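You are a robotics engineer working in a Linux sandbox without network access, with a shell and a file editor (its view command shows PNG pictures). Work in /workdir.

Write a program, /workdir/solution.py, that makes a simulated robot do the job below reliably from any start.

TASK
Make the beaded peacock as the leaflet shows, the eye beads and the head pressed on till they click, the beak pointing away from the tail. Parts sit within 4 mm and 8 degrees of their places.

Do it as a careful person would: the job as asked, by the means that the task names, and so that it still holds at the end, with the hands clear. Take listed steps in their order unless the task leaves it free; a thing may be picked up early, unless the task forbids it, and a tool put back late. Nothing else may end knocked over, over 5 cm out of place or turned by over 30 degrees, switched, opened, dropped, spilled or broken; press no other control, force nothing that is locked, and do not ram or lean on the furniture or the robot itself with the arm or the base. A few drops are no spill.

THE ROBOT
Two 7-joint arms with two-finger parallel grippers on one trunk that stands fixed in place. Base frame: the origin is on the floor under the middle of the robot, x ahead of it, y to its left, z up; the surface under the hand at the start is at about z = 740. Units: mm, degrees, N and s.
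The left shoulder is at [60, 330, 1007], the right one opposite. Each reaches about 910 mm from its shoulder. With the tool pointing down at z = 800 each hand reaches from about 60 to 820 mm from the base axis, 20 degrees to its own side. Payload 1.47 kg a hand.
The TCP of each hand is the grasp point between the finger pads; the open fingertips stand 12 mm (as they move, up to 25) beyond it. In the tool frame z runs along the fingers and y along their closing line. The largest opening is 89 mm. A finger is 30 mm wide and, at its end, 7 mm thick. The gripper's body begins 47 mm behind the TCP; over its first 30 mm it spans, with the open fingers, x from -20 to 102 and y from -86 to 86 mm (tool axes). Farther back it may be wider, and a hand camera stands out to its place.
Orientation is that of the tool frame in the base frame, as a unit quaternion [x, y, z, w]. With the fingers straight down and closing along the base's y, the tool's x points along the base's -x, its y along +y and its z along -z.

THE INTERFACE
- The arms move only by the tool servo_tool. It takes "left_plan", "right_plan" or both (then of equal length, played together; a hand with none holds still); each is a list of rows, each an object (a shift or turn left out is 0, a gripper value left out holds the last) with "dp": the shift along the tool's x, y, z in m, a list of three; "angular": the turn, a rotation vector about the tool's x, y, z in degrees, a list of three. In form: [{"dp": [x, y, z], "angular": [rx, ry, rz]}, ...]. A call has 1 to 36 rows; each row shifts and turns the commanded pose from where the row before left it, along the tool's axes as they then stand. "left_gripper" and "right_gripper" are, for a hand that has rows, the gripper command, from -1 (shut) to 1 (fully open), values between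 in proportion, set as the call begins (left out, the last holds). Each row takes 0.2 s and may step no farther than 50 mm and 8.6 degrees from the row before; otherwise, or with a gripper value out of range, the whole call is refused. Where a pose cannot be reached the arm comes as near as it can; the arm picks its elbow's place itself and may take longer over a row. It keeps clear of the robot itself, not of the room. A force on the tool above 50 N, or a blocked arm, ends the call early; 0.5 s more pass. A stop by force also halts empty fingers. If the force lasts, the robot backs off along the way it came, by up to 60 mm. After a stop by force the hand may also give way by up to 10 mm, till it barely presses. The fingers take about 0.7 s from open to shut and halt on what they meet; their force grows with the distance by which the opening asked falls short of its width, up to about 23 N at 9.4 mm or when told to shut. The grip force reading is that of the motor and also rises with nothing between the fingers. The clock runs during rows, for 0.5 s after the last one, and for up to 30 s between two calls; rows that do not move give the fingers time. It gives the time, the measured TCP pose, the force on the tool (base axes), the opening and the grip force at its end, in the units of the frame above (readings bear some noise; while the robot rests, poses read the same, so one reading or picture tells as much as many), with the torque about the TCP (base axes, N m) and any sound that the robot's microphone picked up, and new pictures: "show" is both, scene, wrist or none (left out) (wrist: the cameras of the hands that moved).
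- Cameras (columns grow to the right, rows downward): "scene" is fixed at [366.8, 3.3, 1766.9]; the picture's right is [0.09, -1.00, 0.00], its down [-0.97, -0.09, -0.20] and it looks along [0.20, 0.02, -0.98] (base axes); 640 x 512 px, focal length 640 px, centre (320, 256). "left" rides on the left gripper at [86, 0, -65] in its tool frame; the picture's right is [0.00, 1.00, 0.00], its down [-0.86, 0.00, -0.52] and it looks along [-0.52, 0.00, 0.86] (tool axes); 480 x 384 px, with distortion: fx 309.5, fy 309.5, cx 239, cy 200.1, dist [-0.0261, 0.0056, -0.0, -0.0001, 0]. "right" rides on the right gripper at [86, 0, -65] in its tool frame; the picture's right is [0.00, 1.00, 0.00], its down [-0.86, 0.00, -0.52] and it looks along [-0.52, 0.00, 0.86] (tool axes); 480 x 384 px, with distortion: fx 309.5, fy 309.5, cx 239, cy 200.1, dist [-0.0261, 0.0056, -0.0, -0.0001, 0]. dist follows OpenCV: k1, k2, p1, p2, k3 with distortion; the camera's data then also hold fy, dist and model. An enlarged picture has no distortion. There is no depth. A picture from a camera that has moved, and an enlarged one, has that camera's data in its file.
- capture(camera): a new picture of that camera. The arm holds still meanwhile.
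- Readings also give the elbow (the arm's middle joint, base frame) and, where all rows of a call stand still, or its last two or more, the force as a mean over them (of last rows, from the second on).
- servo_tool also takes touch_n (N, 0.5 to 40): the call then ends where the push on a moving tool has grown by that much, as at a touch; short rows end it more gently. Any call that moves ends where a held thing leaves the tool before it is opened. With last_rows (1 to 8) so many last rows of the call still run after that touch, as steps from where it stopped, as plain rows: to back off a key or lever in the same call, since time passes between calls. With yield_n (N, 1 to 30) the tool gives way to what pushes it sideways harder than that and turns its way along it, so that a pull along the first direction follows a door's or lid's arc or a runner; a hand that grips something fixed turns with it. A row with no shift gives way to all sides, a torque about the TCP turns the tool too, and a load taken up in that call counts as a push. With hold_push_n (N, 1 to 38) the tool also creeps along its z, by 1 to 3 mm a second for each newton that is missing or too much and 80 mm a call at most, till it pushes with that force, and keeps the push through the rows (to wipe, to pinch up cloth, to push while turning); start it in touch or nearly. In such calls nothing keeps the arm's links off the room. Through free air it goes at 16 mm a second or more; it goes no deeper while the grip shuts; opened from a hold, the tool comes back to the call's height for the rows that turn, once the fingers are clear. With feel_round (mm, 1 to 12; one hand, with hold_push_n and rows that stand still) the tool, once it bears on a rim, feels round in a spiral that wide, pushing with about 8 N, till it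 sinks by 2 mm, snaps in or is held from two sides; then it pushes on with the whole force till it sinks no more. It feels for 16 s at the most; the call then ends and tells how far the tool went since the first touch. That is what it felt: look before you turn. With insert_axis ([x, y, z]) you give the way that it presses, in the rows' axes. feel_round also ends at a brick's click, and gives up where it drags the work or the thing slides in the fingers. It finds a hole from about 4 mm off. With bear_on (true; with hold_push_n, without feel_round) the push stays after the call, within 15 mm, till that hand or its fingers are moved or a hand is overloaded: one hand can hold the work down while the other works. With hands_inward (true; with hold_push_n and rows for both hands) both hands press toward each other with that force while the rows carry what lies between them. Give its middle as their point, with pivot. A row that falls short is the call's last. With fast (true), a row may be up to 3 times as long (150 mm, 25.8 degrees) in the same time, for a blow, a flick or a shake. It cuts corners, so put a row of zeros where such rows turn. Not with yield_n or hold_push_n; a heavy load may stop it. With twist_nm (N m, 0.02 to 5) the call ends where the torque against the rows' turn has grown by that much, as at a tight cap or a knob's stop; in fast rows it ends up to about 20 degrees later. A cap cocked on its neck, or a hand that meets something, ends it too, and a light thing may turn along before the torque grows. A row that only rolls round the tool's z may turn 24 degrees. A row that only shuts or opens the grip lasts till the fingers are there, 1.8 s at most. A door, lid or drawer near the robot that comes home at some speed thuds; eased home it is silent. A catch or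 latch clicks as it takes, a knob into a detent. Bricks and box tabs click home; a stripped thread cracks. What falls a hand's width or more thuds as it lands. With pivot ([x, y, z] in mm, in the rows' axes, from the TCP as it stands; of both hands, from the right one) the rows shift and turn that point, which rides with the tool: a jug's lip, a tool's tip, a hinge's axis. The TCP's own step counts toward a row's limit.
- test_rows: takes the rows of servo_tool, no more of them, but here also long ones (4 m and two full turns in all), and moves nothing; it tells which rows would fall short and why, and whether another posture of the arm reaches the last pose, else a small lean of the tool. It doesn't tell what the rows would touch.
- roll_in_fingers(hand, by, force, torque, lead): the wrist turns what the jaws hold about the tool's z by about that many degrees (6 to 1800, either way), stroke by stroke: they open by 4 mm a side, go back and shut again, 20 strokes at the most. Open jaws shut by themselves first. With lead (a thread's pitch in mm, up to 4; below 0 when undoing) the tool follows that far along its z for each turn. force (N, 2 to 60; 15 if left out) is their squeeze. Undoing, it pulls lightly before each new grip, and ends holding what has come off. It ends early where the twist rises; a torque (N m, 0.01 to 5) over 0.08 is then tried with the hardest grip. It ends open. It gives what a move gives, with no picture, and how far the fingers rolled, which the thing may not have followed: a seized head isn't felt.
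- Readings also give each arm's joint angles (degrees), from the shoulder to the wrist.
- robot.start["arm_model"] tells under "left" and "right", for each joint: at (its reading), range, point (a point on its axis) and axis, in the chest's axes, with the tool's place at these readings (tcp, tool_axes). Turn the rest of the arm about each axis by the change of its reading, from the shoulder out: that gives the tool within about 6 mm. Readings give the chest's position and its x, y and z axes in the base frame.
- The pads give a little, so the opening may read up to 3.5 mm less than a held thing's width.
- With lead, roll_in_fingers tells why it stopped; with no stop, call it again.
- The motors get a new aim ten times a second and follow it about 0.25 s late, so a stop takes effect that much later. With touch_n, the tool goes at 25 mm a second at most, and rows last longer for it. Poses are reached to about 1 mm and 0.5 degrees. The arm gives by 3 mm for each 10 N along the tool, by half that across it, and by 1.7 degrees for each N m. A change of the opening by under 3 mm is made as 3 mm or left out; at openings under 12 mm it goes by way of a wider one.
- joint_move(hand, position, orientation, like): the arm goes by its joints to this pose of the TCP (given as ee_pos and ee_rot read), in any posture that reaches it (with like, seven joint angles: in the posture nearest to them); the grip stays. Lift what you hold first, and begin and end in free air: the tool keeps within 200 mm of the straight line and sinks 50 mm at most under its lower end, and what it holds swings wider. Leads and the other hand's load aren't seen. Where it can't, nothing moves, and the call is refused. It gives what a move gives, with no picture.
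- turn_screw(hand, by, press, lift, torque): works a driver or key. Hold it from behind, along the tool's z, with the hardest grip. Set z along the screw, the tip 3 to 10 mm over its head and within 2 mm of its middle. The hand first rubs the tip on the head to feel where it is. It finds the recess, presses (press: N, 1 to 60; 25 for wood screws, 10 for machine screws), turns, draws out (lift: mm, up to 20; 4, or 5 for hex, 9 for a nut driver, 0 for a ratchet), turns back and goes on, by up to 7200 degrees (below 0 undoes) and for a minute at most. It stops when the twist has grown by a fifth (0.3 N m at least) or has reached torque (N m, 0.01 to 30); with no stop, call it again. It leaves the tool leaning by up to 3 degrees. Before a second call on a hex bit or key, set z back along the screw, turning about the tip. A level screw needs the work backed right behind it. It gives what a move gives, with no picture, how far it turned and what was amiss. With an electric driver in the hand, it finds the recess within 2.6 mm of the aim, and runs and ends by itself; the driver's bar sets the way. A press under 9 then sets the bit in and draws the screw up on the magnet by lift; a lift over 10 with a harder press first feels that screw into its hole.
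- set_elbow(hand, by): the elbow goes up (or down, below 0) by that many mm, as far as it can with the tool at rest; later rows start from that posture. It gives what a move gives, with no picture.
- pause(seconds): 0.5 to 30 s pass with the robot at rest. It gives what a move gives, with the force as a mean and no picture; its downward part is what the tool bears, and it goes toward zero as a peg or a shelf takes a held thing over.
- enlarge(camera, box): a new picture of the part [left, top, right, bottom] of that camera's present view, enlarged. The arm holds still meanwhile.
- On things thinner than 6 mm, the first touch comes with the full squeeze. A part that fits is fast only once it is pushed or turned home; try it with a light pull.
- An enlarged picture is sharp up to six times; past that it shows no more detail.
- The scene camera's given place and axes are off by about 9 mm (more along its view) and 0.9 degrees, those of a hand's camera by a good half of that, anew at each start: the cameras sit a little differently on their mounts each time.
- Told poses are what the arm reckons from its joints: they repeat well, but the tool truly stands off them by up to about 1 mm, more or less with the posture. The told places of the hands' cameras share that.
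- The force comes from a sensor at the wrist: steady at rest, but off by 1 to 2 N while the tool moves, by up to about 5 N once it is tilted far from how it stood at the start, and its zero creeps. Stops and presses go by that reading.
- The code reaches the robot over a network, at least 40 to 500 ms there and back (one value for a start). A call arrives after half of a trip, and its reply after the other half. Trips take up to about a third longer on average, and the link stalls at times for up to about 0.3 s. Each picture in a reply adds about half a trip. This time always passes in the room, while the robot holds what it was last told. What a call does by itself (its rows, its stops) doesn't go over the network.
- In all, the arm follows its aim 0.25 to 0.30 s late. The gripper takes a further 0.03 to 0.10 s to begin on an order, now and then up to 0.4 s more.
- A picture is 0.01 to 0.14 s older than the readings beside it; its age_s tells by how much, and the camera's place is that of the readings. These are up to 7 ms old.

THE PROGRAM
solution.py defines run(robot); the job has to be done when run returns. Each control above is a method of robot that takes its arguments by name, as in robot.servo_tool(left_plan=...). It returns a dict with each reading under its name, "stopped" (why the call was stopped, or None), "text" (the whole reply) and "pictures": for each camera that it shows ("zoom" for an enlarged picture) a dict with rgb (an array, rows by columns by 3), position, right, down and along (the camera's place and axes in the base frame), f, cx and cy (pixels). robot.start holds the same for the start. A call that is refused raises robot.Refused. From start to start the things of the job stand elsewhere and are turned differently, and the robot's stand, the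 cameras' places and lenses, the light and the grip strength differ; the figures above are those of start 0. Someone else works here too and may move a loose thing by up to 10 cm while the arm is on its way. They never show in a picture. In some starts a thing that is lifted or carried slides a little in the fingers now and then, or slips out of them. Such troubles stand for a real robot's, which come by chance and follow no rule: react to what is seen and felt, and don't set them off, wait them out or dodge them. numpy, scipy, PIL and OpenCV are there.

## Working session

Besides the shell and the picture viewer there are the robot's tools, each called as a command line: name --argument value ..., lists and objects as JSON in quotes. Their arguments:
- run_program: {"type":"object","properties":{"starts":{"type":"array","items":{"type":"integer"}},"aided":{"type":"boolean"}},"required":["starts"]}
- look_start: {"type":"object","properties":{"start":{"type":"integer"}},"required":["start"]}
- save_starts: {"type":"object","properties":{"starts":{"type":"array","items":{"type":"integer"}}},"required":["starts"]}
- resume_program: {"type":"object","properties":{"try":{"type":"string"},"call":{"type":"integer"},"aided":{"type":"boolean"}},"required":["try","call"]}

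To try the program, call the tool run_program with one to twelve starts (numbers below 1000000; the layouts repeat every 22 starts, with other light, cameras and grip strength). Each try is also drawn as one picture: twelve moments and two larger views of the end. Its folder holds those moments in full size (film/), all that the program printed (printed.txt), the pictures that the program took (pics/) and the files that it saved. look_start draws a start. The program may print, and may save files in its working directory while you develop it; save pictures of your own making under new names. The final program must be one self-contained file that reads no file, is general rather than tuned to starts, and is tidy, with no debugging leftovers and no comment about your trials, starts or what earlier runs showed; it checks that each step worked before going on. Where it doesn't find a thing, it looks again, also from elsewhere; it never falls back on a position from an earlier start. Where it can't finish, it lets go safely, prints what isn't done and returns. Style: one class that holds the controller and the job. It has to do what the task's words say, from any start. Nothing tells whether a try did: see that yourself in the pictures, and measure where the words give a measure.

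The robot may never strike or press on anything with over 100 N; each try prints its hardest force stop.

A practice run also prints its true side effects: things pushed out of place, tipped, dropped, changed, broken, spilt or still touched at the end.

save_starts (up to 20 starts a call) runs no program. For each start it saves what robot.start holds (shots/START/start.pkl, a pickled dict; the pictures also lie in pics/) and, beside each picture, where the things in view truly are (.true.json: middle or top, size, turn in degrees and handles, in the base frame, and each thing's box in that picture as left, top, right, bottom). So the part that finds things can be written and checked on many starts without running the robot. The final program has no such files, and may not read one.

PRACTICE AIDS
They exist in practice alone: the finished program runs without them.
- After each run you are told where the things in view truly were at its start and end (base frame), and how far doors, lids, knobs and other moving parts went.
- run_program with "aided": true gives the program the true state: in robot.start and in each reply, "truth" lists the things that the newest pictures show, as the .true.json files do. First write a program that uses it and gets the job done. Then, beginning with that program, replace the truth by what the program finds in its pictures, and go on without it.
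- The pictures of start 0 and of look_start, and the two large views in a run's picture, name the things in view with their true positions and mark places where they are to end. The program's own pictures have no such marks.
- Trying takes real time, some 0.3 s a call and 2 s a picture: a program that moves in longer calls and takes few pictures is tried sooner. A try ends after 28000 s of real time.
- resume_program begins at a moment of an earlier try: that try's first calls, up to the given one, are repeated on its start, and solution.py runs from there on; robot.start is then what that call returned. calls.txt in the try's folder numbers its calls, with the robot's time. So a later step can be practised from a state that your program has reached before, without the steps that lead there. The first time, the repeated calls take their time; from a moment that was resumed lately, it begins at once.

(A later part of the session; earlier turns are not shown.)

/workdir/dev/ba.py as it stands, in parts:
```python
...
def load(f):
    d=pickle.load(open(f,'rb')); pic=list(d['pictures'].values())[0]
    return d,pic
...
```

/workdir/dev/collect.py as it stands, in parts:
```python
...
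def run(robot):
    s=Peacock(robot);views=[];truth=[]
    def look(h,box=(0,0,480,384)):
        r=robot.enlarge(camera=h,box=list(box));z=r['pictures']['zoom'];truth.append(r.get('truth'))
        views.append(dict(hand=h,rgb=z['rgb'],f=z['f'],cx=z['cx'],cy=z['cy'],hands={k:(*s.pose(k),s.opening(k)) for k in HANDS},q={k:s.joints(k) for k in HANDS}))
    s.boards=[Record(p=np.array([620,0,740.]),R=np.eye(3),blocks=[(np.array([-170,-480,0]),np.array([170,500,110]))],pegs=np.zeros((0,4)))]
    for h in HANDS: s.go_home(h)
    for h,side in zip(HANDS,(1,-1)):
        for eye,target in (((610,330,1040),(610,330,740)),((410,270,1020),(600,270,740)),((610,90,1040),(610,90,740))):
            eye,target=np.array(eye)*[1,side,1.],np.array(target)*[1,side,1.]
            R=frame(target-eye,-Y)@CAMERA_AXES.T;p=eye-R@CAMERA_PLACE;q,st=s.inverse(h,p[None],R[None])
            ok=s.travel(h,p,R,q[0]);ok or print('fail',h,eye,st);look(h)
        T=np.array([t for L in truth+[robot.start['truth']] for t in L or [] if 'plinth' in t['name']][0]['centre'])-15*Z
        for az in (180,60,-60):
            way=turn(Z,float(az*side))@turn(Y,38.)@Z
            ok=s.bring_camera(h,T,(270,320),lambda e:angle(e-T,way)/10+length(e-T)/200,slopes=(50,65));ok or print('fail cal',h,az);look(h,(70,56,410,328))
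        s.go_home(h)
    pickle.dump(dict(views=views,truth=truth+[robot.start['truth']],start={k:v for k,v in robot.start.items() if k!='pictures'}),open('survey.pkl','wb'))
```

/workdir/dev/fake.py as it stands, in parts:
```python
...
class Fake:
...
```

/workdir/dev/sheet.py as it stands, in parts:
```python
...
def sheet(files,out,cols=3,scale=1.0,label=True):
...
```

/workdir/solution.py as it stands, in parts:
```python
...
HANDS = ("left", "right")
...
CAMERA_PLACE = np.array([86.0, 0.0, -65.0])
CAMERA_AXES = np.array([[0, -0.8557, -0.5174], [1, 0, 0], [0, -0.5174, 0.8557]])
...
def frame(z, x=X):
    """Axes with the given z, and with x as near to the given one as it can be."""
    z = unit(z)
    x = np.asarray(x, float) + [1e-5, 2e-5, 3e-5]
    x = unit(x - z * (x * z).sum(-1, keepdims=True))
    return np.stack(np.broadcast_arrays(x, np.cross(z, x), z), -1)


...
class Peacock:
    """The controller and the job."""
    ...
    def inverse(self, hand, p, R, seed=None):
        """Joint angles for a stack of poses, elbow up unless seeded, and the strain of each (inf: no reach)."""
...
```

run_program --starts '[4,13]' --aided true

```text
start 4: the program ran to its end; ended at 55 s after 29 calls; force stops 0; side effects: none; picture: runs/016_start4/film.png
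truly, at the start (base frame, mm): peacock plinth middle [593.0, -47.0, 785.0], turned -90.0 degrees; quill middle [682.0, 265.0, 799.0], turned 90.0 degrees; large navy silk bead middle [590.0, 264.0, 766.0], turned 90.0 degrees; quill middle [682.0, 223.0, 799.0], turned 90.0 degrees; large teal silk bead middle [533.0, 140.0, 757.0], turned -40.0 degrees; quill middle [682.0, 181.0, 799.0], turned 90.0 degrees; large navy silk bead middle [750.0, 254.0, 757.0], turned -38.0 degrees; quill middle [682.0, 139.0, 799.0], turned 90.0 degrees; large teal silk bead middle [711.0, 59.0, 757.0], turned -35.0 degrees; quill middle [682.0, 97.0, 799.0], turned 90.0 degrees; large navy silk bead middle [765.0, 127.0, 757.0], turned -65.0 degrees; lapis body bead middle [529.0, -376.0, 761.0], turned -147.0 degrees; eye bead middle [740.0, -261.0, 753.0], turned -128.0 degrees; eye bead middle [702.0, -358.0, 762.0], turned 9.0 degrees; eye bead middle [749.0, -353.0, 753.0], turned -84.0 degrees; eye bead middle [581.0, -299.0, 762.0], turned 59.0 degrees
truly, at the end (base frame, mm): peacock plinth middle [593.0, -47.0, 785.0], turned -90.0 degrees; quill middle [682.0, 265.0, 799.0], turned 90.0 degrees; large navy silk bead middle [590.0, 264.0, 766.0], turned 90.0 degrees; quill middle [682.0, 223.0, 799.0], turned 90.0 degrees; large teal silk bead middle [533.0, 140.0, 757.0], turned -40.0 degrees; quill middle [682.0, 181.0, 799.0], turned 90.0 degrees; large navy silk bead middle [750.0, 254.0, 757.0], turned -38.0 degrees; quill middle [682.0, 139.0, 799.0], turned 90.0 degrees; large teal silk bead middle [711.0, 59.0, 757.0], turned -35.0 degrees; quill middle [682.0, 97.0, 799.0], turned 90.0 degrees; large navy silk bead middle [765.0, 127.0, 757.0], turned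 -65.0 degrees; lapis body bead middle [529.0, -376.0, 761.0], turned -147.0 degrees; eye bead middle [740.0, -261.0, 753.0], turned -128.0 degrees; eye bead middle [702.0, -358.0, 762.0], turned 9.0 degrees; eye bead middle [749.0, -353.0, 753.0], turned -84.0 degrees; eye bead middle [581.0, -299.0, 762.0], turned 59.0 degrees

start 13: the program ran to its end; ended at 60 s after 30 calls; force stops 0; side effects: none; picture: runs/016_start13/film.png
truly, at the start (base frame, mm): peacock plinth middle [580.0, 35.0, 785.0], turned 47.0 degrees; quill middle [631.0, 365.0, 799.0], turned 90.0 degrees; large navy silk bead middle [510.0, 383.0, 766.0], turned 55.0 degrees; quill middle [631.0, 323.0, 799.0], turned 90.0 degrees; large teal silk bead middle [677.0, 241.0, 757.0], turned 44.0 degrees; quill middle [631.0, 281.0, 799.0], turned 90.0 degrees; large navy silk bead middle [469.0, 236.0, 757.0], turned -54.0 degrees; quill middle [632.0, 239.0, 799.0], turned 90.0 degrees; large teal silk bead middle [540.0, 196.0, 766.0], turned 90.0 degrees; quill middle [632.0, 197.0, 799.0], turned 90.0 degrees; large navy silk bead middle [464.0, 347.0, 757.0], turned 151.0 degrees; lapis body bead middle [549.0, -298.0, 770.0], turned -5.0 degrees; eye bead middle [443.0, -122.0, 753.0], turned -29.0 degrees; eye bead middle [611.0, -149.0, 762.0], turned -62.0 degrees; eye bead middle [694.0, -165.0, 753.0], turned -37.0 degrees; eye bead middle [693.0, -236.0, 753.0], turned -89.0 degrees
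truly, at the end (base frame, mm): peacock plinth middle [580.0, 35.0, 785.0], turned 47.0 degrees; quill middle [631.0, 365.0, 799.0], turned 90.0 degrees; large navy silk bead middle [510.0, 383.0, 766.0], turned 55.0 degrees; quill middle [631.0, 323.0, 799.0], turned 90.0 degrees; large teal silk bead middle [677.0, 241.0, 757.0], turned 44.0 degrees; quill middle [631.0, 281.0, 799.0], turned 90.0 degrees; large navy silk bead middle [469.0, 236.0, 757.0], turned -54.0 degrees; quill middle [632.0, 239.0, 799.0], turned 90.0 degrees; large teal silk bead middle [540.0, 196.0, 766.0], turned 90.0 degrees; quill middle [632.0, 197.0, 799.0], turned 90.0 degrees; large navy silk bead middle [464.0, 347.0, 757.0], turned 151.0 degrees; lapis body bead middle [549.0, -298.0, 770.0], turned -5.0 degrees; eye bead middle [443.0, -122.0, 753.0], turned -29.0 degrees; eye bead middle [611.0, -149.0, 762.0], turned -62.0 degrees; eye bead middle [694.0, -165.0, 753.0], turned -37.0 degrees; eye bead middle [693.0, -236.0, 753.0], turned -89.0 degrees
```

```bash
cd /workdir; ls runs | tail -3; cat runs/016*/printed.txt runs/017*/printed.txt; stat -c '%y %n' runs/01[67]*/solution.py runs/01[67]*/survey.pkl
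```

```text
015_start4
016_start13
016_start4
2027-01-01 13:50:26.202619956 +0000 runs/016_start13/solution.py
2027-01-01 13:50:26.357866167 +0000 runs/016_start4/solution.py
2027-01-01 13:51:06.712391962 +0000 runs/016_start13/survey.pkl
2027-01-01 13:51:04.060391836 +0000 runs/016_start4/survey.pklcat: 'runs/017*/printed.txt': No such file or directory
```

```bash
cd /workdir && cat dev/sheet.py && cat > /tmp/s.py <<'E'
import sys,pickle;sys.path.insert(0,'dev')
from sheet import sheet
import cv2
d=pickle.load(open(sys.argv[1],'rb'))
sheet([cv2.resize(v['rgb'][...,::-1],None,fx=.8,fy=.8,interpolation=cv2.INTER_AREA) for v in d['views']],'v/s.png',4)
print(len(d['truth']),[len(t or []) for t in d['truth']])
E
python3 /tmp/s.py runs/016_start13/survey.pkl
```

```text
import sys,cv2,numpy as np
def sheet(files,out,cols=3,scale=1.0,label=True):
    ims=[]
    for f in files:
        im=cv2.imread(f) if isinstance(f,str) else f
        if scale!=1: im=cv2.resize(im,None,fx=scale,fy=scale,interpolation=cv2.INTER_AREA if scale<1 else cv2.INTER_CUBIC)
        if label and isinstance(f,str): cv2.putText(im,f.split('/')[-1][:-4],(3,14),0,0.45,(0,255,255),1)
        ims.append(im)
    H=max(i.shape[0] for i in ims);W=max(i.shape[1] for i in ims)
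    ims=[cv2.copyMakeBorder(i,0,H-i.shape[0],0,W-i.shape[1],cv2.BORDER_CONSTANT) for i in ims]
    while len(ims)%cols: ims.append(ims[0]*0)
    cv2.imwrite(out,np.vstack([np.hstack(ims[i:i+cols]) for i in range(0,len(ims),cols)]))
if __name__=='__main__':
    sheet(sys.argv[4:],sys.argv[1],int(sys.argv[2]),float(sys.argv[3]))
13 [16, 16, 16, 16, 16, 16, 16, 16, 16, 16, 16, 16, 16]
```

View /workdir/v/s.png

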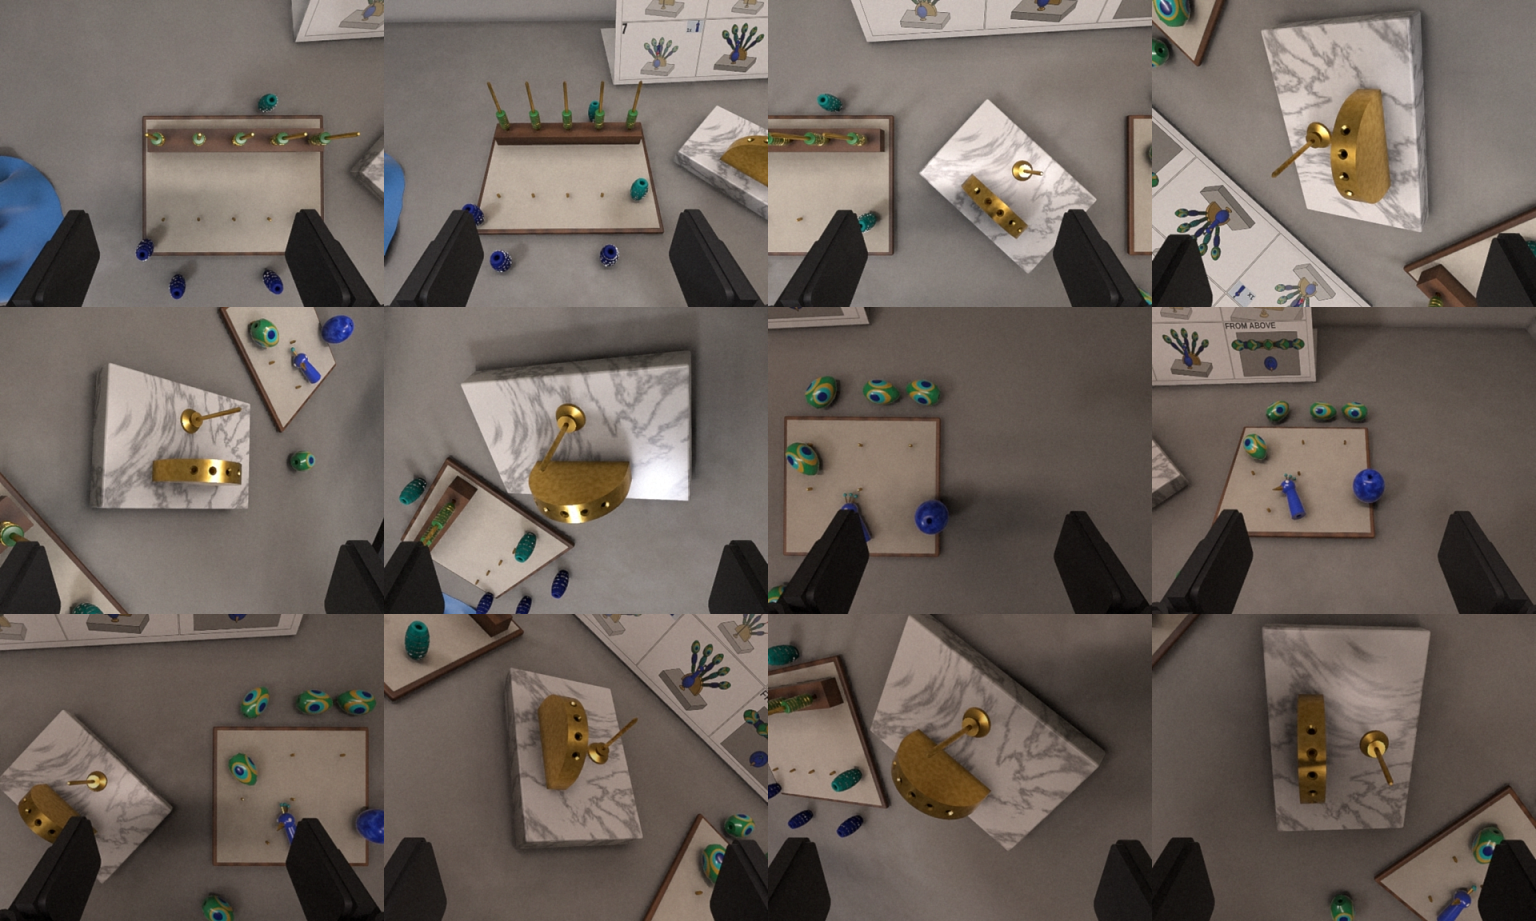

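```bash
cd /workdir && python3 - <<'E'
s=open('dev/collect.py').read()
a=s.index("        for eye,target in");b=s.index("            ok=s.travel")
s=s[:a]+"""        for k in (3,2,1,0):
            target=np.array([600,30+side*(70+130*k),740.]);eye=target+[-20+60*(-1)**k,0,310]
            R=frame(target-eye,-side*X)@CAMERA_AXES.T;p=eye-R@CAMERA_PLACE;q,st=s.inverse(h,p[None],R[None])
"""+s[b:]
open('dev/collect.py','w').write(s)
E
cat src/[a-e]_*.py dev/collect.py > solution.py; cat > /tmp/a.py <<'E'
import sys;sys.path[:0]=['.','dev']
from solution import *
from fake import Fake
r=Fake(3);s=Peacock(r)
for h,side in zip(HANDS,(1,-1)):
    for k in (3,2,1,0):
        target=np.array([600,30+side*(70+130*k),740.]);eye=target+[-20+60*(-1)**k,0,310]
        R=frame(target-eye,-side*X)@CAMERA_AXES.T;p=eye-R@CAMERA_PLACE;q,st=s.inverse(h,p[None],R[None]);print(h,p.round(),R[:,2].round(2),q.round(),st.round(2))
E
python3 /tmp/a.py
```

```text
left [545. 530. 953.] [ 0.21 -0.52 -0.83] [[ -40.   16.    5.  103.   33.   73. -143.]] [0.04]
left [627. 400. 951.] [-0.11 -0.52 -0.85] [[ -22.   33.    6.   76.   24.   87. -110.]] [0.02]
left [545. 270. 953.] [ 0.21 -0.52 -0.83] [[  -4.   -2.   -0.  127.   43.   51. -125.]] [0.06]
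left [627. 140. 951.] [-0.11 -0.52 -0.85] [[  3.  27.   6.  88.  31.  71. -92.]] [0.04]
right [ 545. -470.  953.] [ 0.21  0.52 -0.83] [[ -33.   10.    3.  111.   36.   68. -140.]] [0.05]
right [ 627. -340.  951.] [-0.11  0.52 -0.85] [[ -17.   30.    6.   82.   26.   83. -106.]] [0.03]
right [ 545. -210.  953.] [ 0.21  0.52 -0.83] [[   4.   -2.   -0.  128.   44.   46. -120.]] [0.07]
right [627. -80. 951.] [-0.11  0.52 -0.85] [[  8.  29.   6.  85.  31.  68. -87.]] [0.04]
```

run_program --starts '[0,2,3,6,7,8,11,13,16,19,20,21]' --aided true

```text
start 0: the program ran to its end; ended at 59 s after 37 calls; force stops 0; side effects: none; picture: runs/017_start0/film.png
truly, at the start (base frame, mm): peacock plinth middle [594.0, -12.0, 785.0], turned 174.0 degrees; quill middle [682.0, 365.0, 799.0], turned 90.0 degrees; large navy silk bead middle [569.0, 157.0, 757.0], turned -169.0 degrees; quill middle [682.0, 323.0, 799.0], turned 90.0 degrees; large teal silk bead middle [525.0, 296.0, 757.0], turned -87.0 degrees; quill middle [682.0, 281.0, 799.0], turned 90.0 degrees; large navy silk bead middle [580.0, 242.0, 766.0], turned -88.0 degrees; quill middle [682.0, 239.0, 799.0], turned 90.0 degrees; large teal silk bead middle [534.0, 201.0, 757.0], turned -27.0 degrees; quill middle [682.0, 197.0, 799.0], turned 90.0 degrees; large navy silk bead middle [612.0, 288.0, 766.0], turned 102.0 degrees; lapis body bead middle [594.0, -360.0, 761.0], turned 177.0 degrees; eye bead middle [743.0, -199.0, 753.0], turned 21.0 degrees; eye bead middle [596.0, -225.0, 762.0], turned 80.0 degrees; eye bead middle [737.0, -235.0, 753.0], turned 55.0 degrees; eye bead middle [668.0, -296.0, 762.0], turned 85.0 degrees
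truly, at the end (base frame, mm): peacock plinth middle [594.0, -12.0, 785.0], turned 174.0 degrees; quill middle [682.0, 365.0, 799.0], turned 90.0 degrees; large navy silk bead middle [569.0, 157.0, 757.0], turned -169.0 degrees; quill middle [682.0, 323.0, 799.0], turned 90.0 degrees; large teal silk bead middle [525.0, 296.0, 757.0], turned -87.0 degrees; quill middle [682.0, 281.0, 799.0], turned 90.0 degrees; large navy silk bead middle [580.0, 242.0, 766.0], turned -88.0 degrees; quill middle [682.0, 239.0, 799.0], turned 90.0 degrees; large teal silk bead middle [534.0, 201.0, 757.0], turned -27.0 degrees; quill middle [682.0, 197.0, 799.0], turned 90.0 degrees; large navy silk bead middle [612.0, 288.0, 766.0], turned 102.0 degrees; lapis body bead middle [594.0, -360.0, 761.0], turned 177.0 degrees; eye bead middle [743.0, -199.0, 753.0], turned 21.0 degrees; eye bead middle [596.0, -225.0, 762.0], turned 80.0 degrees; eye bead middle [737.0, -235.0, 753.0], turned 55.0 degrees; eye bead middle [668.0, -296.0, 762.0], turned 85.0 degrees

start 2: the program ran to its end; ended at 58 s after 37 calls; force stops 0; side effects: none; picture: runs/017_start2/film.png
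truly, at the start (base frame, mm): peacock plinth middle [551.0, -46.0, 785.0], turned -142.0 degrees; quill middle [631.0, 315.0, 799.0], turned 90.0 degrees; large navy silk bead middle [583.0, 339.0, 766.0], turned -146.0 degrees; quill middle [632.0, 273.0, 799.0], turned 90.0 degrees; large teal silk bead middle [712.0, 272.0, 757.0], turned 101.0 degrees; quill middle [632.0, 231.0, 799.0], turned 90.0 degrees; large navy silk bead middle [591.0, 183.0, 766.0], turned -178.0 degrees; quill middle [632.0, 189.0, 799.0], turned 90.0 degrees; large teal silk bead middle [559.0, 123.0, 766.0], turned 131.0 degrees; quill middle [632.0, 147.0, 799.0], turned 90.0 degrees; large navy silk bead middle [462.0, 167.0, 757.0], turned 139.0 degrees; lapis body bead middle [503.0, -326.0, 770.0], turned -50.0 degrees; eye bead middle [696.0, -210.0, 753.0], turned 72.0 degrees; eye bead middle [470.0, -277.0, 753.0], turned -137.0 degrees; eye bead middle [623.0, -340.0, 762.0], turned -47.0 degrees; eye bead middle [577.0, -200.0, 769.0], turned 90.0 degrees
truly, at the end (base frame, mm): peacock plinth middle [551.0, -46.0, 785.0], turned -142.0 degrees; quill middle [631.0, 315.0, 799.0], turned 90.0 degrees; large navy silk bead middle [583.0, 339.0, 766.0], turned -146.0 degrees; quill middle [632.0, 273.0, 799.0], turned 90.0 degrees; large teal silk bead middle [712.0, 272.0, 757.0], turned 101.0 degrees; quill middle [632.0, 231.0, 799.0], turned 90.0 degrees; large navy silk bead middle [591.0, 183.0, 766.0], turned -178.0 degrees; quill middle [632.0, 189.0, 799.0], turned 90.0 degrees; large teal silk bead middle [559.0, 123.0, 766.0], turned 131.0 degrees; quill middle [632.0, 147.0, 799.0], turned 90.0 degrees; large navy silk bead middle [462.0, 167.0, 757.0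], turned 139.0 degrees; lapis body bead middle [503.0, -326.0, 770.0], turned -50.0 degrees; eye bead middle [696.0, -210.0, 753.0], turned 72.0 degrees; eye bead middle [470.0, -277.0, 753.0], turned -137.0 degrees; eye bead middle [623.0, -340.0, 762.0], turned -47.0 degrees; eye bead middle [577.0, -200.0, 769.0], turned 90.0 degrees

start 3: the program ran to its end; ended at 54 s after 37 calls; force stops 0; side effects: none; picture: runs/017_start3/film.png
truly, at the start (base frame, mm): peacock plinth middle [604.0, 23.0, 785.0], turned -21.0 degrees; quill middle [681.0, 365.0, 799.0], turned 90.0 degrees; large navy silk bead middle [555.0, 179.0, 766.0], turned -6.0 degrees; quill middle [681.0, 323.0, 799.0], turned 90.0 degrees; large teal silk bead middle [630.0, 217.0, 766.0], turned -1.0 degrees; quill middle [681.0, 281.0, 799.0], turned 90.0 degrees; large navy silk bead middle [513.0, 277.0, 757.0], turned -139.0 degrees; quill middle [682.0, 239.0, 799.0], turned 90.0 degrees; large teal silk bead middle [707.0, 161.0, 757.0], turned 34.0 degrees; quill middle [682.0, 197.0, 799.0], turned 90.0 degrees; large navy silk bead middle [754.0, 343.0, 757.0], turned -2.0 degrees; lapis body bead middle [536.0, -355.0, 761.0], turned 64.0 degrees; eye bead middle [619.0, -163.0, 762.0], turned -5.0 degrees; eye bead middle [651.0, -260.0, 762.0], turned 79.0 degrees; eye bead middle [732.0, -187.0, 754.0], turned 48.0 degrees; eye bead middle [491.0, -216.0, 753.0], turned -29.0 degrees
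truly, at the end (base frame, mm): peacock plinth middle [604.0, 23.0, 785.0], turned -21.0 degrees; quill middle [681.0, 365.0, 799.0], turned 90.0 degrees; large navy silk bead middle [555.0, 179.0, 766.0], turned -6.0 degrees; quill middle [681.0, 323.0, 799.0], turned 90.0 degrees; large teal silk bead middle [630.0, 217.0, 766.0], turned -1.0 degrees; quill middle [681.0, 281.0, 799.0], turned 90.0 degrees; large navy silk bead middle [513.0, 277.0, 757.0], turned -139.0 degrees; quill middle [682.0, 239.0, 799.0], turned 90.0 degrees; large teal silk bead middle [707.0, 161.0, 757.0], turned 34.0 degrees; quill middle [682.0, 197.0, 799.0], turned 90.0 degrees; large navy silk bead middle [754.0, 343.0, 757.0], turned -2.0 degrees; lapis body bead middle [536.0, -355.0, 761.0], turned 64.0 degrees; eye bead middle [619.0, -163.0, 762.0], turned -5.0 degrees; eye bead middle [651.0, -260.0, 762.0], turned 79.0 degrees; eye bead middle [732.0, -187.0, 754.0], turned 48.0 degrees; eye bead middle [491.0, -216.0, 753.0], turned -29.0 degrees

start 6: the program ran to its end; ended at 52 s after 35 calls; force stops 0; side effects: none; picture: runs/017_start6/film.png
truly, at the start (base frame, mm): peacock plinth middle [630.0, -71.0, 785.0], turned 3.0 degrees; quill middle [681.0, 315.0, 799.0], turned 90.0 degrees; large navy silk bead middle [524.0, 310.0, 749.0], turned -106.0 degrees; quill middle [682.0, 273.0, 799.0], turned 90.0 degrees; large teal silk bead middle [523.0, 254.0, 749.0], turned -98.0 degrees; quill middle [682.0, 231.0, 799.0], turned 90.0 degrees; large navy silk bead middle [521.0, 153.0, 757.0], turned -180.0 degrees; quill middle [682.0, 189.0, 799.0], turned 90.0 degrees; large teal silk bead middle [620.0, 136.0, 766.0],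 turned 45.0 degrees; quill middle [682.0, 147.0, 799.0], turned 90.0 degrees; large navy silk bead middle [555.0, 164.0, 766.0], turned 81.0 degrees; lapis body bead middle [590.0, -413.0, 761.0], turned 2.0 degrees; eye bead middle [761.0, -286.0, 753.0], turned -153.0 degrees; eye bead middle [580.0, -198.0, 762.0], turned 9.0 degrees; eye bead middle [759.0, -385.0, 753.0], turned 138.0 degrees; eye bead middle [558.0, -266.0, 762.0], turned 76.0 degrees
truly, at the end (base frame, mm): peacock plinth middle [630.0, -71.0, 785.0], turned 3.0 degrees; quill middle [681.0, 315.0, 799.0], turned 90.0 degrees; large navy silk bead middle [524.0, 310.0, 749.0], turned -106.0 degrees; quill middle [682.0, 273.0, 799.0], turned 90.0 degrees; large teal silk bead middle [523.0, 254.0, 749.0], turned -98.0 degrees; quill middle [682.0, 231.0, 799.0], turned 90.0 degrees; large navy silk bead middle [521.0, 153.0, 757.0], turned -180.0 degrees; quill middle [682.0, 189.0, 799.0], turned 90.0 degrees; large teal silk bead middle [620.0, 136.0, 766.0], turned 45.0 degrees; quill middle [682.0, 147.0, 799.0], turned 90.0 degrees; large navy silk bead middle [555.0, 164.0, 766.0], turned 81.0 degrees; lapis body bead middle [590.0, -413.0, 761.0], turned 2.0 degrees; eye bead middle [761.0, -286.0, 753.0], turned -153.0 degrees; eye bead middle [580.0, -198.0, 762.0], turned 9.0 degrees; eye bead middle [759.0, -385.0, 753.0], turned 138.0 degrees; eye bead middle [558.0, -266.0, 762.0], turned 76.0 degrees

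start 7: the program ran to its end; ended at 68 s after 37 calls; force stops 0; side effects: none; picture: runs/017_start7/film.png
truly, at the start (base frame, mm): peacock plinth middle [611.0, -7.0, 785.0], turned 170.0 degrees; quill middle [631.0, 365.0, 799.0], turned 90.0 degrees; large navy silk bead middle [609.0, 401.0, 757.0], turned 81.0 degrees; quill middle [631.0, 323.0, 799.0], turned 90.0 degrees; large teal silk bead middle [709.0, 221.0, 757.0], turned -42.0 degrees; quill middle [631.0, 281.0, 799.0], turned 90.0 degrees; large navy silk bead middle [472.0, 351.0, 749.0], turned 113.0 degrees; quill middle [632.0, 239.0, 799.0], turned 90.0 degrees; large teal silk bead middle [578.0, 201.0, 766.0], turned 154.0 degrees; quill middle [632.0, 197.0, 799.0], turned 90.0 degrees; large navy silk bead middle [465.0, 258.0, 757.0], turned 115.0 degrees; lapis body bead middle [463.0, -351.0, 761.0], turned -67.0 degrees; eye bead middle [684.0, -298.0, 753.0], turned -49.0 degrees; eye bead middle [653.0, -202.0, 762.0], turned -74.0 degrees; eye bead middle [719.0, -244.0, 753.0], turned -17.0 degrees; eye bead middle [430.0, -189.0, 753.0], turned -28.0 degrees
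truly, at the end (base frame, mm): peacock plinth middle [611.0, -7.0, 785.0], turned 170.0 degrees; quill middle [631.0, 365.0, 799.0], turned 90.0 degrees; large navy silk bead middle [609.0, 401.0, 757.0], turned 81.0 degrees; quill middle [631.0, 323.0, 799.0], turned 90.0 degrees; large teal silk bead middle [709.0, 221.0, 757.0], turned -42.0 degrees; quill middle [631.0, 281.0, 799.0], turned 90.0 degrees; large navy silk bead middle [472.0, 351.0, 749.0], turned 113.0 degrees; quill middle [632.0, 239.0, 799.0], turned 90.0 degrees; large teal silk bead middle [578.0, 201.0, 766.0], turned 154.0 degrees; quill middle [632.0, 197.0, 799.0], turned 90.0 degrees; large navy silk bead middle [465.0, 258.0, 757.0], turned 115.0 degrees; lapis body bead middle [463.0, -351.0, 761.0], turned -67.0 degrees; eye bead middle [684.0, -298.0, 753.0], turned -49.0 degrees; eye bead middle [653.0, -202.0, 762.0], turned -74.0 degrees; eye bead middle [719.0, -244.0, 753.0], turned -17.0 degrees; eye bead middle [430.0, -189.0, 753.0], turned -28.0 degrees

start 8: the program ran to its end; ended at 49 s after 32 calls; force stops 0; side effects: none; picture: runs/017_start8/film.png
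truly, at the start (base frame, mm): peacock plinth middle [690.0, 1.0, 785.0], turned 169.0 degrees; quill middle [731.0, 315.0, 799.0], turned 90.0 degrees; large navy silk bead middle [653.0, 312.0, 766.0], turned 144.0 degrees; quill middle [732.0, 273.0, 799.0], turned 90.0 degrees; large teal silk bead middle [571.0, 190.0, 757.0], turned 32.0 degrees; quill middle [732.0, 231.0, 799.0], turned 90.0 degrees; large navy silk bead middle [582.0, 247.0, 757.0], turned 31.0 degrees; quill middle [732.0, 189.0, 799.0], turned 90.0 degrees; large teal silk bead middle [689.0, 150.0, 766.0], turned -65.0 degrees; quill middle [732.0, 147.0, 799.0], turned 90.0 degrees; large navy silk bead middle [778.0, 249.0, 757.0], turned 150.0 degrees; lapis body bead middle [560.0, -406.0, 761.0], turned 3.0 degrees; eye bead middle [796.0, -186.0, 753.0], turned 7.0 degrees; eye bead middle [656.0, -310.0, 762.0], turned -160.0 degrees; eye bead middle [797.0, -348.0, 753.0], turned -105.0 degrees; eye bead middle [744.0, -235.0, 762.0], turned 86.0 degrees
truly, at the end (base frame, mm): peacock plinth middle [690.0, 1.0, 785.0], turned 169.0 degrees; quill middle [731.0, 315.0, 799.0], turned 90.0 degrees; large navy silk bead middle [653.0, 312.0, 766.0], turned 144.0 degrees; quill middle [732.0, 273.0, 799.0], turned 90.0 degrees; quill middle [732.0, 231.0, 799.0], turned 90.0 degrees; large navy silk bead middle [582.0, 247.0, 757.0], turned 31.0 degrees; quill middle [732.0, 189.0, 799.0], turned 90.0 degrees; large teal silk bead middle [689.0, 150.0, 766.0], turned -65.0 degrees; quill middle [732.0, 147.0, 799.0], turned 90.0 degrees; large navy silk bead middle [778.0, 249.0, 757.0], turned 150.0 degrees; lapis body bead middle [560.0, -406.0, 761.0], turned 3.0 degrees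; eye bead middle [796.0, -186.0, 753.0], turned 7.0 degrees; eye bead middle [656.0, -310.0, 762.0], turned -160.0 degrees; eye bead middle [797.0, -348.0, 753.0], turned -105.0 degrees; eye bead middle [744.0, -235.0, 762.0], turned 86.0 degrees; eye bead middle [750.0, -348.0, 762.0], turned -169.0 degrees

start 11: the program ran to its end; ended at 56 s after 36 calls; force stops 0; side effects: none; picture: runs/017_start11/film.png
truly, at the start (base frame, mm): peacock plinth middle [573.0, 50.0, 785.0], turned 119.0 degrees; quill middle [631.0, 365.0, 799.0], turned 90.0 degrees; large navy silk bead middle [555.0, 401.0, 757.0], turned -2.0 degrees; quill middle [631.0, 323.0, 799.0], turned 90.0 degrees; large teal silk bead middle [696.0, 263.0, 757.0], turned -41.0 degrees; quill middle [631.0, 281.0, 799.0], turned 90.0 degrees; large navy silk bead middle [581.0, 274.0, 766.0], turned -167.0 degrees; quill middle [632.0, 239.0, 799.0], turned 90.0 degrees; large teal silk bead middle [598.0, 401.0, 757.0], turned -156.0 degrees; quill middle [632.0, 197.0, 799.0], turned 90.0 degrees; large navy silk bead middle [463.0, 254.0, 757.0], turned 104.0 degrees; lapis body bead middle [423.0, -331.0, 761.0], turned 50.0 degrees; eye bead middle [621.0, -200.0, 762.0], turned -108.0 degrees; eye bead middle [595.0, -272.0, 762.0], turned -101.0 degrees; eye bead middle [693.0, -142.0, 753.0], turned 166.0 degrees; eye bead middle [479.0, -221.0, 753.0], turned 85.0 degrees
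truly, at the end (base frame, mm): peacock plinth middle [573.0, 50.0, 785.0], turned 119.0 degrees; quill middle [631.0, 365.0, 799.0], turned 90.0 degrees; large navy silk bead middle [555.0, 401.0, 757.0], turned -2.0 degrees; quill middle [631.0, 323.0, 799.0], turned 90.0 degrees; large teal silk bead middle [696.0, 263.0, 757.0], turned -41.0 degrees; quill middle [631.0, 281.0, 799.0], turned 90.0 degrees; large navy silk bead middle [581.0, 274.0, 766.0], turned -167.0 degrees; quill middle [632.0, 239.0, 799.0], turned 90.0 degrees; large teal silk bead middle [598.0, 401.0, 757.0], turned -156.0 degrees; quill middle [632.0, 197.0, 799.0], turned 90.0 degrees; lapis body bead middle [423.0, -331.0, 761.0], turned 50.0 degrees; eye bead middle [621.0, -200.0, 762.0], turned -108.0 degrees; eye bead middle [595.0, -272.0, 762.0], turned -101.0 degrees; eye bead middle [693.0, -142.0, 753.0], turned 166.0 degrees; eye bead middle [479.0, -221.0, 753.0], turned 85.0 degrees; eye bead middle [685.0, -226.0, 753.0], turned 67.0 degrees

start 13: the program ran to its end; ended at 69 s after 37 calls; force stops 0; side effects: none; picture: runs/017_start13/film.png
truly, at the start (base frame, mm): peacock plinth middle [580.0, 35.0, 785.0], turned 47.0 degrees; quill middle [631.0, 365.0, 799.0], turned 90.0 degrees; large navy silk bead middle [510.0, 383.0, 766.0], turned 55.0 degrees; quill middle [631.0, 323.0, 799.0], turned 90.0 degrees; large teal silk bead middle [677.0, 241.0, 757.0], turned 44.0 degrees; quill middle [631.0, 281.0, 799.0], turned 90.0 degrees; large navy silk bead middle [469.0, 236.0, 757.0], turned -54.0 degrees; quill middle [632.0, 239.0, 799.0], turned 90.0 degrees; large teal silk bead middle [540.0, 196.0, 766.0], turned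 90.0 degrees; quill middle [632.0, 197.0, 799.0], turned 90.0 degrees; large navy silk bead middle [464.0, 347.0, 757.0], turned 151.0 degrees; lapis body bead middle [549.0, -298.0, 770.0], turned -5.0 degrees; eye bead middle [443.0, -122.0, 753.0], turned -29.0 degrees; eye bead middle [611.0, -149.0, 762.0], turned -62.0 degrees; eye bead middle [694.0, -165.0, 753.0], turned -37.0 degrees; eye bead middle [693.0, -236.0, 753.0], turned -89.0 degrees
truly, at the end (base frame, mm): peacock plinth middle [580.0, 35.0, 785.0], turned 47.0 degrees; quill middle [631.0, 365.0, 799.0], turned 90.0 degrees; large navy silk bead middle [510.0, 383.0, 766.0], turned 55.0 degrees; quill middle [631.0, 323.0, 799.0], turned 90.0 degrees; large teal silk bead middle [677.0, 241.0, 757.0], turned 44.0 degrees; quill middle [631.0, 281.0, 799.0], turned 90.0 degrees; large navy silk bead middle [469.0, 236.0, 757.0], turned -54.0 degrees; quill middle [632.0, 239.0, 799.0], turned 90.0 degrees; large teal silk bead middle [540.0, 196.0, 766.0], turned 90.0 degrees; quill middle [632.0, 197.0, 799.0], turned 90.0 degrees; large navy silk bead middle [464.0, 347.0, 757.0], turned 151.0 degrees; lapis body bead middle [549.0, -298.0, 770.0], turned -5.0 degrees; eye bead middle [443.0, -122.0, 753.0], turned -29.0 degrees; eye bead middle [611.0, -149.0, 762.0], turned -62.0 degrees; eye bead middle [694.0, -165.0, 753.0], turned -37.0 degrees; eye bead middle [693.0, -236.0, 753.0], turned -89.0 degrees

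start 16: the program ran to its end; ended at 61 s after 38 calls; force stops 0; side effects: none; picture: runs/017_start16/film.png
truly, at the start (base frame, mm): peacock plinth middle [581.0, -101.0, 785.0], turned 0.0 degrees; quill middle [682.0, 265.0, 799.0], turned 90.0 degrees; large navy silk bead middle [544.0, 340.0, 757.0], turned 8.0 degrees; quill middle [682.0, 223.0, 799.0], turned 90.0 degrees; large teal silk bead middle [763.0, 165.0, 757.0], turned -165.0 degrees; quill middle [682.0, 181.0, 799.0], turned 90.0 degrees; large navy silk bead middle [751.0, 223.0, 757.0], turned 157.0 degrees; quill middle [682.0, 139.0, 799.0], turned 90.0 degrees; large teal silk bead middle [586.0, 49.0, 749.0], turned -174.0 degrees; quill middle [682.0, 97.0, 799.0], turned 90.0 degrees; large navy silk bead middle [556.0, 136.0, 766.0], turned 138.0 degrees; lapis body bead middle [521.0, -378.0, 761.0], turned -119.0 degrees; eye bead middle [741.0, -279.0, 753.0], turned -28.0 degrees; eye bead middle [585.0, -331.0, 762.0], turned 19.0 degrees; eye bead middle [521.0, -306.0, 753.0], turned -167.0 degrees; eye bead middle [767.0, -370.0, 753.0], turned 63.0 degrees
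truly, at the end (base frame, mm): peacock plinth middle [581.0, -101.0, 785.0], turned 0.0 degrees; quill middle [682.0, 265.0, 799.0], turned 90.0 degrees; large navy silk bead middle [544.0, 340.0, 757.0], turned 8.0 degrees; quill middle [682.0, 223.0, 799.0], turned 90.0 degrees; large teal silk bead middle [763.0, 165.0, 757.0], turned -165.0 degrees; quill middle [682.0, 181.0, 799.0], turned 90.0 degrees; large navy silk bead middle [751.0, 223.0, 757.0], turned 157.0 degrees; quill middle [682.0, 139.0, 799.0], turned 90.0 degrees; large teal silk bead middle [586.0, 49.0, 749.0], turned -174.0 degrees; quill middle [682.0, 97.0, 799.0], turned 90.0 degrees; large navy silk bead middle [556.0, 136.0, 766.0], turned 138.0 degrees; lapis body bead middle [521.0, -378.0, 761.0], turned -119.0 degrees; eye bead middle [741.0, -279.0, 753.0], turned -28.0 degrees; eye bead middle [585.0, -331.0, 762.0], turned 19.0 degrees; eye bead middle [521.0, -306.0, 753.0], turned -167.0 degrees; eye bead middle [767.0, -370.0, 753.0], turned 63.0 degrees

start 19: the program ran to its end; ended at 62 s after 35 calls; force stops 0; side effects: none; picture: runs/017_start19/film.png
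truly, at the start (base frame, mm): peacock plinth middle [521.0, 24.0, 785.0], turned 119.0 degrees; quill middle [631.0, 365.0, 799.0], turned 90.0 degrees; large navy silk bead middle [580.0, 184.0, 766.0], turned -134.0 degrees; quill middle [631.0, 323.0, 799.0], turned 90.0 degrees; large teal silk bead middle [675.0, 238.0, 757.0], turned -180.0 degrees; quill middle [631.0, 281.0, 799.0], turned 90.0 degrees; large navy silk bead middle [708.0, 290.0, 757.0], turned -69.0 degrees; quill middle [632.0, 239.0, 799.0], turned 90.0 degrees; large teal silk bead middle [484.0, 198.0, 757.0], turned 73.0 degrees; quill middle [632.0, 197.0, 799.0], turned 90.0 degrees; large navy silk bead middle [585.0, 299.0, 766.0], turned -136.0 degrees; lapis body bead middle [536.0, -345.0, 761.0], turned -179.0 degrees; eye bead middle [653.0, -163.0, 762.0], turned -171.0 degrees; eye bead middle [555.0, -173.0, 762.0], turned 4.0 degrees; eye bead middle [459.0, -266.0, 753.0], turned -130.0 degrees; eye bead middle [690.0, -286.0, 753.0], turned -117.0 degrees
truly, at the end (base frame, mm): peacock plinth middle [521.0, 24.0, 785.0], turned 119.0 degrees; quill middle [631.0, 365.0, 799.0], turned 90.0 degrees; large navy silk bead middle [580.0, 184.0, 766.0], turned -134.0 degrees; quill middle [631.0, 323.0, 799.0], turned 90.0 degrees; large teal silk bead middle [675.0, 238.0, 757.0], turned -180.0 degrees; quill middle [631.0, 281.0, 799.0], turned 90.0 degrees; large navy silk bead middle [708.0, 290.0, 757.0], turned -69.0 degrees; quill middle [632.0, 239.0, 799.0], turned 90.0 degrees; large teal silk bead middle [484.0, 198.0, 757.0], turned 73.0 degrees; quill middle [632.0, 197.0, 799.0], turned 90.0 degrees; large navy silk bead middle [585.0, 299.0, 766.0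], turned -136.0 degrees; lapis body bead middle [536.0, -345.0, 761.0], turned -179.0 degrees; eye bead middle [653.0, -163.0, 762.0], turned -171.0 degrees; eye bead middle [555.0, -173.0, 762.0], turned 4.0 degrees; eye bead middle [459.0, -266.0, 753.0], turned -130.0 degrees; eye bead middle [690.0, -286.0, 753.0], turned -117.0 degrees

start 20: the program ran to its end; ended at 56 s after 36 calls; force stops 0; side effects: none; picture: runs/017_start20/film.png
truly, at the start (base frame, mm): peacock plinth middle [610.0, 43.0, 785.0], turned 55.0 degrees; quill middle [681.0, 365.0, 799.0], turned 90.0 degrees; large navy silk bead middle [555.0, 378.0, 766.0], turned 125.0 degrees; quill middle [681.0, 323.0, 799.0], turned 90.0 degrees; large teal silk bead middle [532.0, 284.0, 757.0], turned 171.0 degrees; quill middle [681.0, 281.0, 799.0], turned 90.0 degrees; large navy silk bead middle [635.0, 320.0, 766.0], turned -55.0 degrees; quill middle [682.0, 239.0, 799.0], turned 90.0 degrees; large teal silk bead middle [618.0, 188.0, 766.0], turned 115.0 degrees; quill middle [682.0, 197.0, 799.0], turned 90.0 degrees; large navy silk bead middle [555.0, 230.0, 766.0], turned 1.0 degrees; lapis body bead middle [535.0, -298.0, 761.0], turned 118.0 degrees; eye bead middle [675.0, -246.0, 762.0], turned -58.0 degrees; eye bead middle [743.0, -176.0, 753.0], turned -109.0 degrees; eye bead middle [547.0, -208.0, 762.0], turned -77.0 degrees; eye bead middle [600.0, -202.0, 762.0], turned 61.0 degrees
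truly, at the end (base frame, mm): peacock plinth middle [610.0, 43.0, 785.0], turned 55.0 degrees; quill middle [681.0, 365.0, 799.0], turned 90.0 degrees; large navy silk bead middle [555.0, 378.0, 766.0], turned 125.0 degrees; quill middle [681.0, 323.0, 799.0], turned 90.0 degrees; large teal silk bead middle [532.0, 284.0, 757.0], turned 171.0 degrees; quill middle [681.0, 281.0, 799.0], turned 90.0 degrees; large navy silk bead middle [635.0, 320.0, 766.0], turned -55.0 degrees; quill middle [682.0, 239.0, 799.0], turned 90.0 degrees; large teal silk bead middle [618.0, 188.0, 766.0], turned 115.0 degrees; quill middle [682.0, 197.0, 799.0], turned 90.0 degrees; large navy silk bead middle [555.0, 230.0, 766.0], turned 1.0 degrees; lapis body bead middle [535.0, -298.0, 761.0], turned 118.0 degrees; eye bead middle [675.0, -246.0, 762.0], turned -58.0 degrees; eye bead middle [743.0, -176.0, 753.0], turned -109.0 degrees; eye bead middle [547.0, -208.0, 762.0], turned -77.0 degrees; eye bead middle [600.0, -202.0, 762.0], turned 61.0 degrees

start 21: the program ran to its end; ended at 69 s after 40 calls; force stops 0; side effects: none; picture: runs/017_start21/film.png
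truly, at the start (base frame, mm): peacock plinth middle [637.0, 141.0, 785.0], turned -21.0 degrees; quill middle [751.0, 469.0, 799.0], turned 86.0 degrees; large navy silk bead middle [582.0, 497.0, 757.0], turned -66.0 degrees; quill middle [748.0, 427.0, 799.0], turned 86.0 degrees; large teal silk bead middle [581.0, 424.0, 757.0], turned 136.0 degrees; quill middle [745.0, 385.0, 799.0], turned 86.0 degrees; large navy silk bead middle [652.0, 361.0, 766.0], turned 86.0 degrees; quill middle [741.0, 343.0, 799.0], turned 86.0 degrees; large teal silk bead middle [582.0, 294.0, 757.0], turned 17.0 degrees; quill middle [738.0, 301.0, 799.0], turned 86.0 degrees; large navy silk bead middle [697.0, 340.0, 766.0], turned 14.0 degrees; lapis body bead middle [646.0, -260.0, 761.0], turned 32.0 degrees; eye bead middle [694.0, -186.0, 762.0], turned 164.0 degrees; eye bead middle [805.0, -74.0, 753.0], turned 34.0 degrees; eye bead middle [578.0, -133.0, 753.0], turned 123.0 degrees; eye bead middle [805.0, -146.0, 753.0], turned 32.0 degrees
truly, at the end (base frame, mm): peacock plinth middle [637.0, 141.0, 785.0], turned -21.0 degrees; quill middle [751.0, 469.0, 799.0], turned 86.0 degrees; large navy silk bead middle [582.0, 497.0, 757.0], turned -66.0 degrees; quill middle [748.0, 427.0, 799.0], turned 86.0 degrees; large teal silk bead middle [581.0, 424.0, 757.0], turned 136.0 degrees; quill middle [745.0, 385.0, 799.0], turned 86.0 degrees; large navy silk bead middle [652.0, 361.0, 766.0], turned 86.0 degrees; quill middle [741.0, 343.0, 799.0], turned 86.0 degrees; large teal silk bead middle [582.0, 294.0, 757.0], turned 17.0 degrees; quill middle [738.0, 301.0, 799.0], turned 86.0 degrees; large navy silk bead middle [697.0, 340.0, 766.0], turned 14.0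 degrees; lapis body bead middle [646.0, -260.0, 761.0], turned 32.0 degrees; eye bead middle [694.0, -186.0, 762.0], turned 164.0 degrees; eye bead middle [805.0, -74.0, 753.0], turned 34.0 degrees; eye bead middle [578.0, -133.0, 753.0], turned 123.0 degrees; eye bead middle [805.0, -146.0, 753.0], turned 32.0 degrees
fail right [ 520. -430. 1050.] [0.0463988]
```

```bash
cd /workdir; cat runs/017*/printed.txt; stat -c '%y %n' runs/017*/solution.py runs/017*/survey.pkl | cut -c12-19,36- | sort | sed -n '1p;12p;13p;18p;24p'; python3 /tmp/s.py runs/017_start19/survey.pkl
```

```text
fail right [ 520. -430. 1050.] [0.0463988]
14:09:28 runs/017_start13/solution.py
14:09:54 runs/017_start3/solution.py
14:10:12 runs/017_start8/survey.pkl
14:10:29 runs/017_start11/survey.pkl
14:10:46 runs/017_start7/survey.pkl
15 [16, 16, 16, 16, 16, 16, 16, 16, 16, 16, 16, 16, 16, 16, 16]
```

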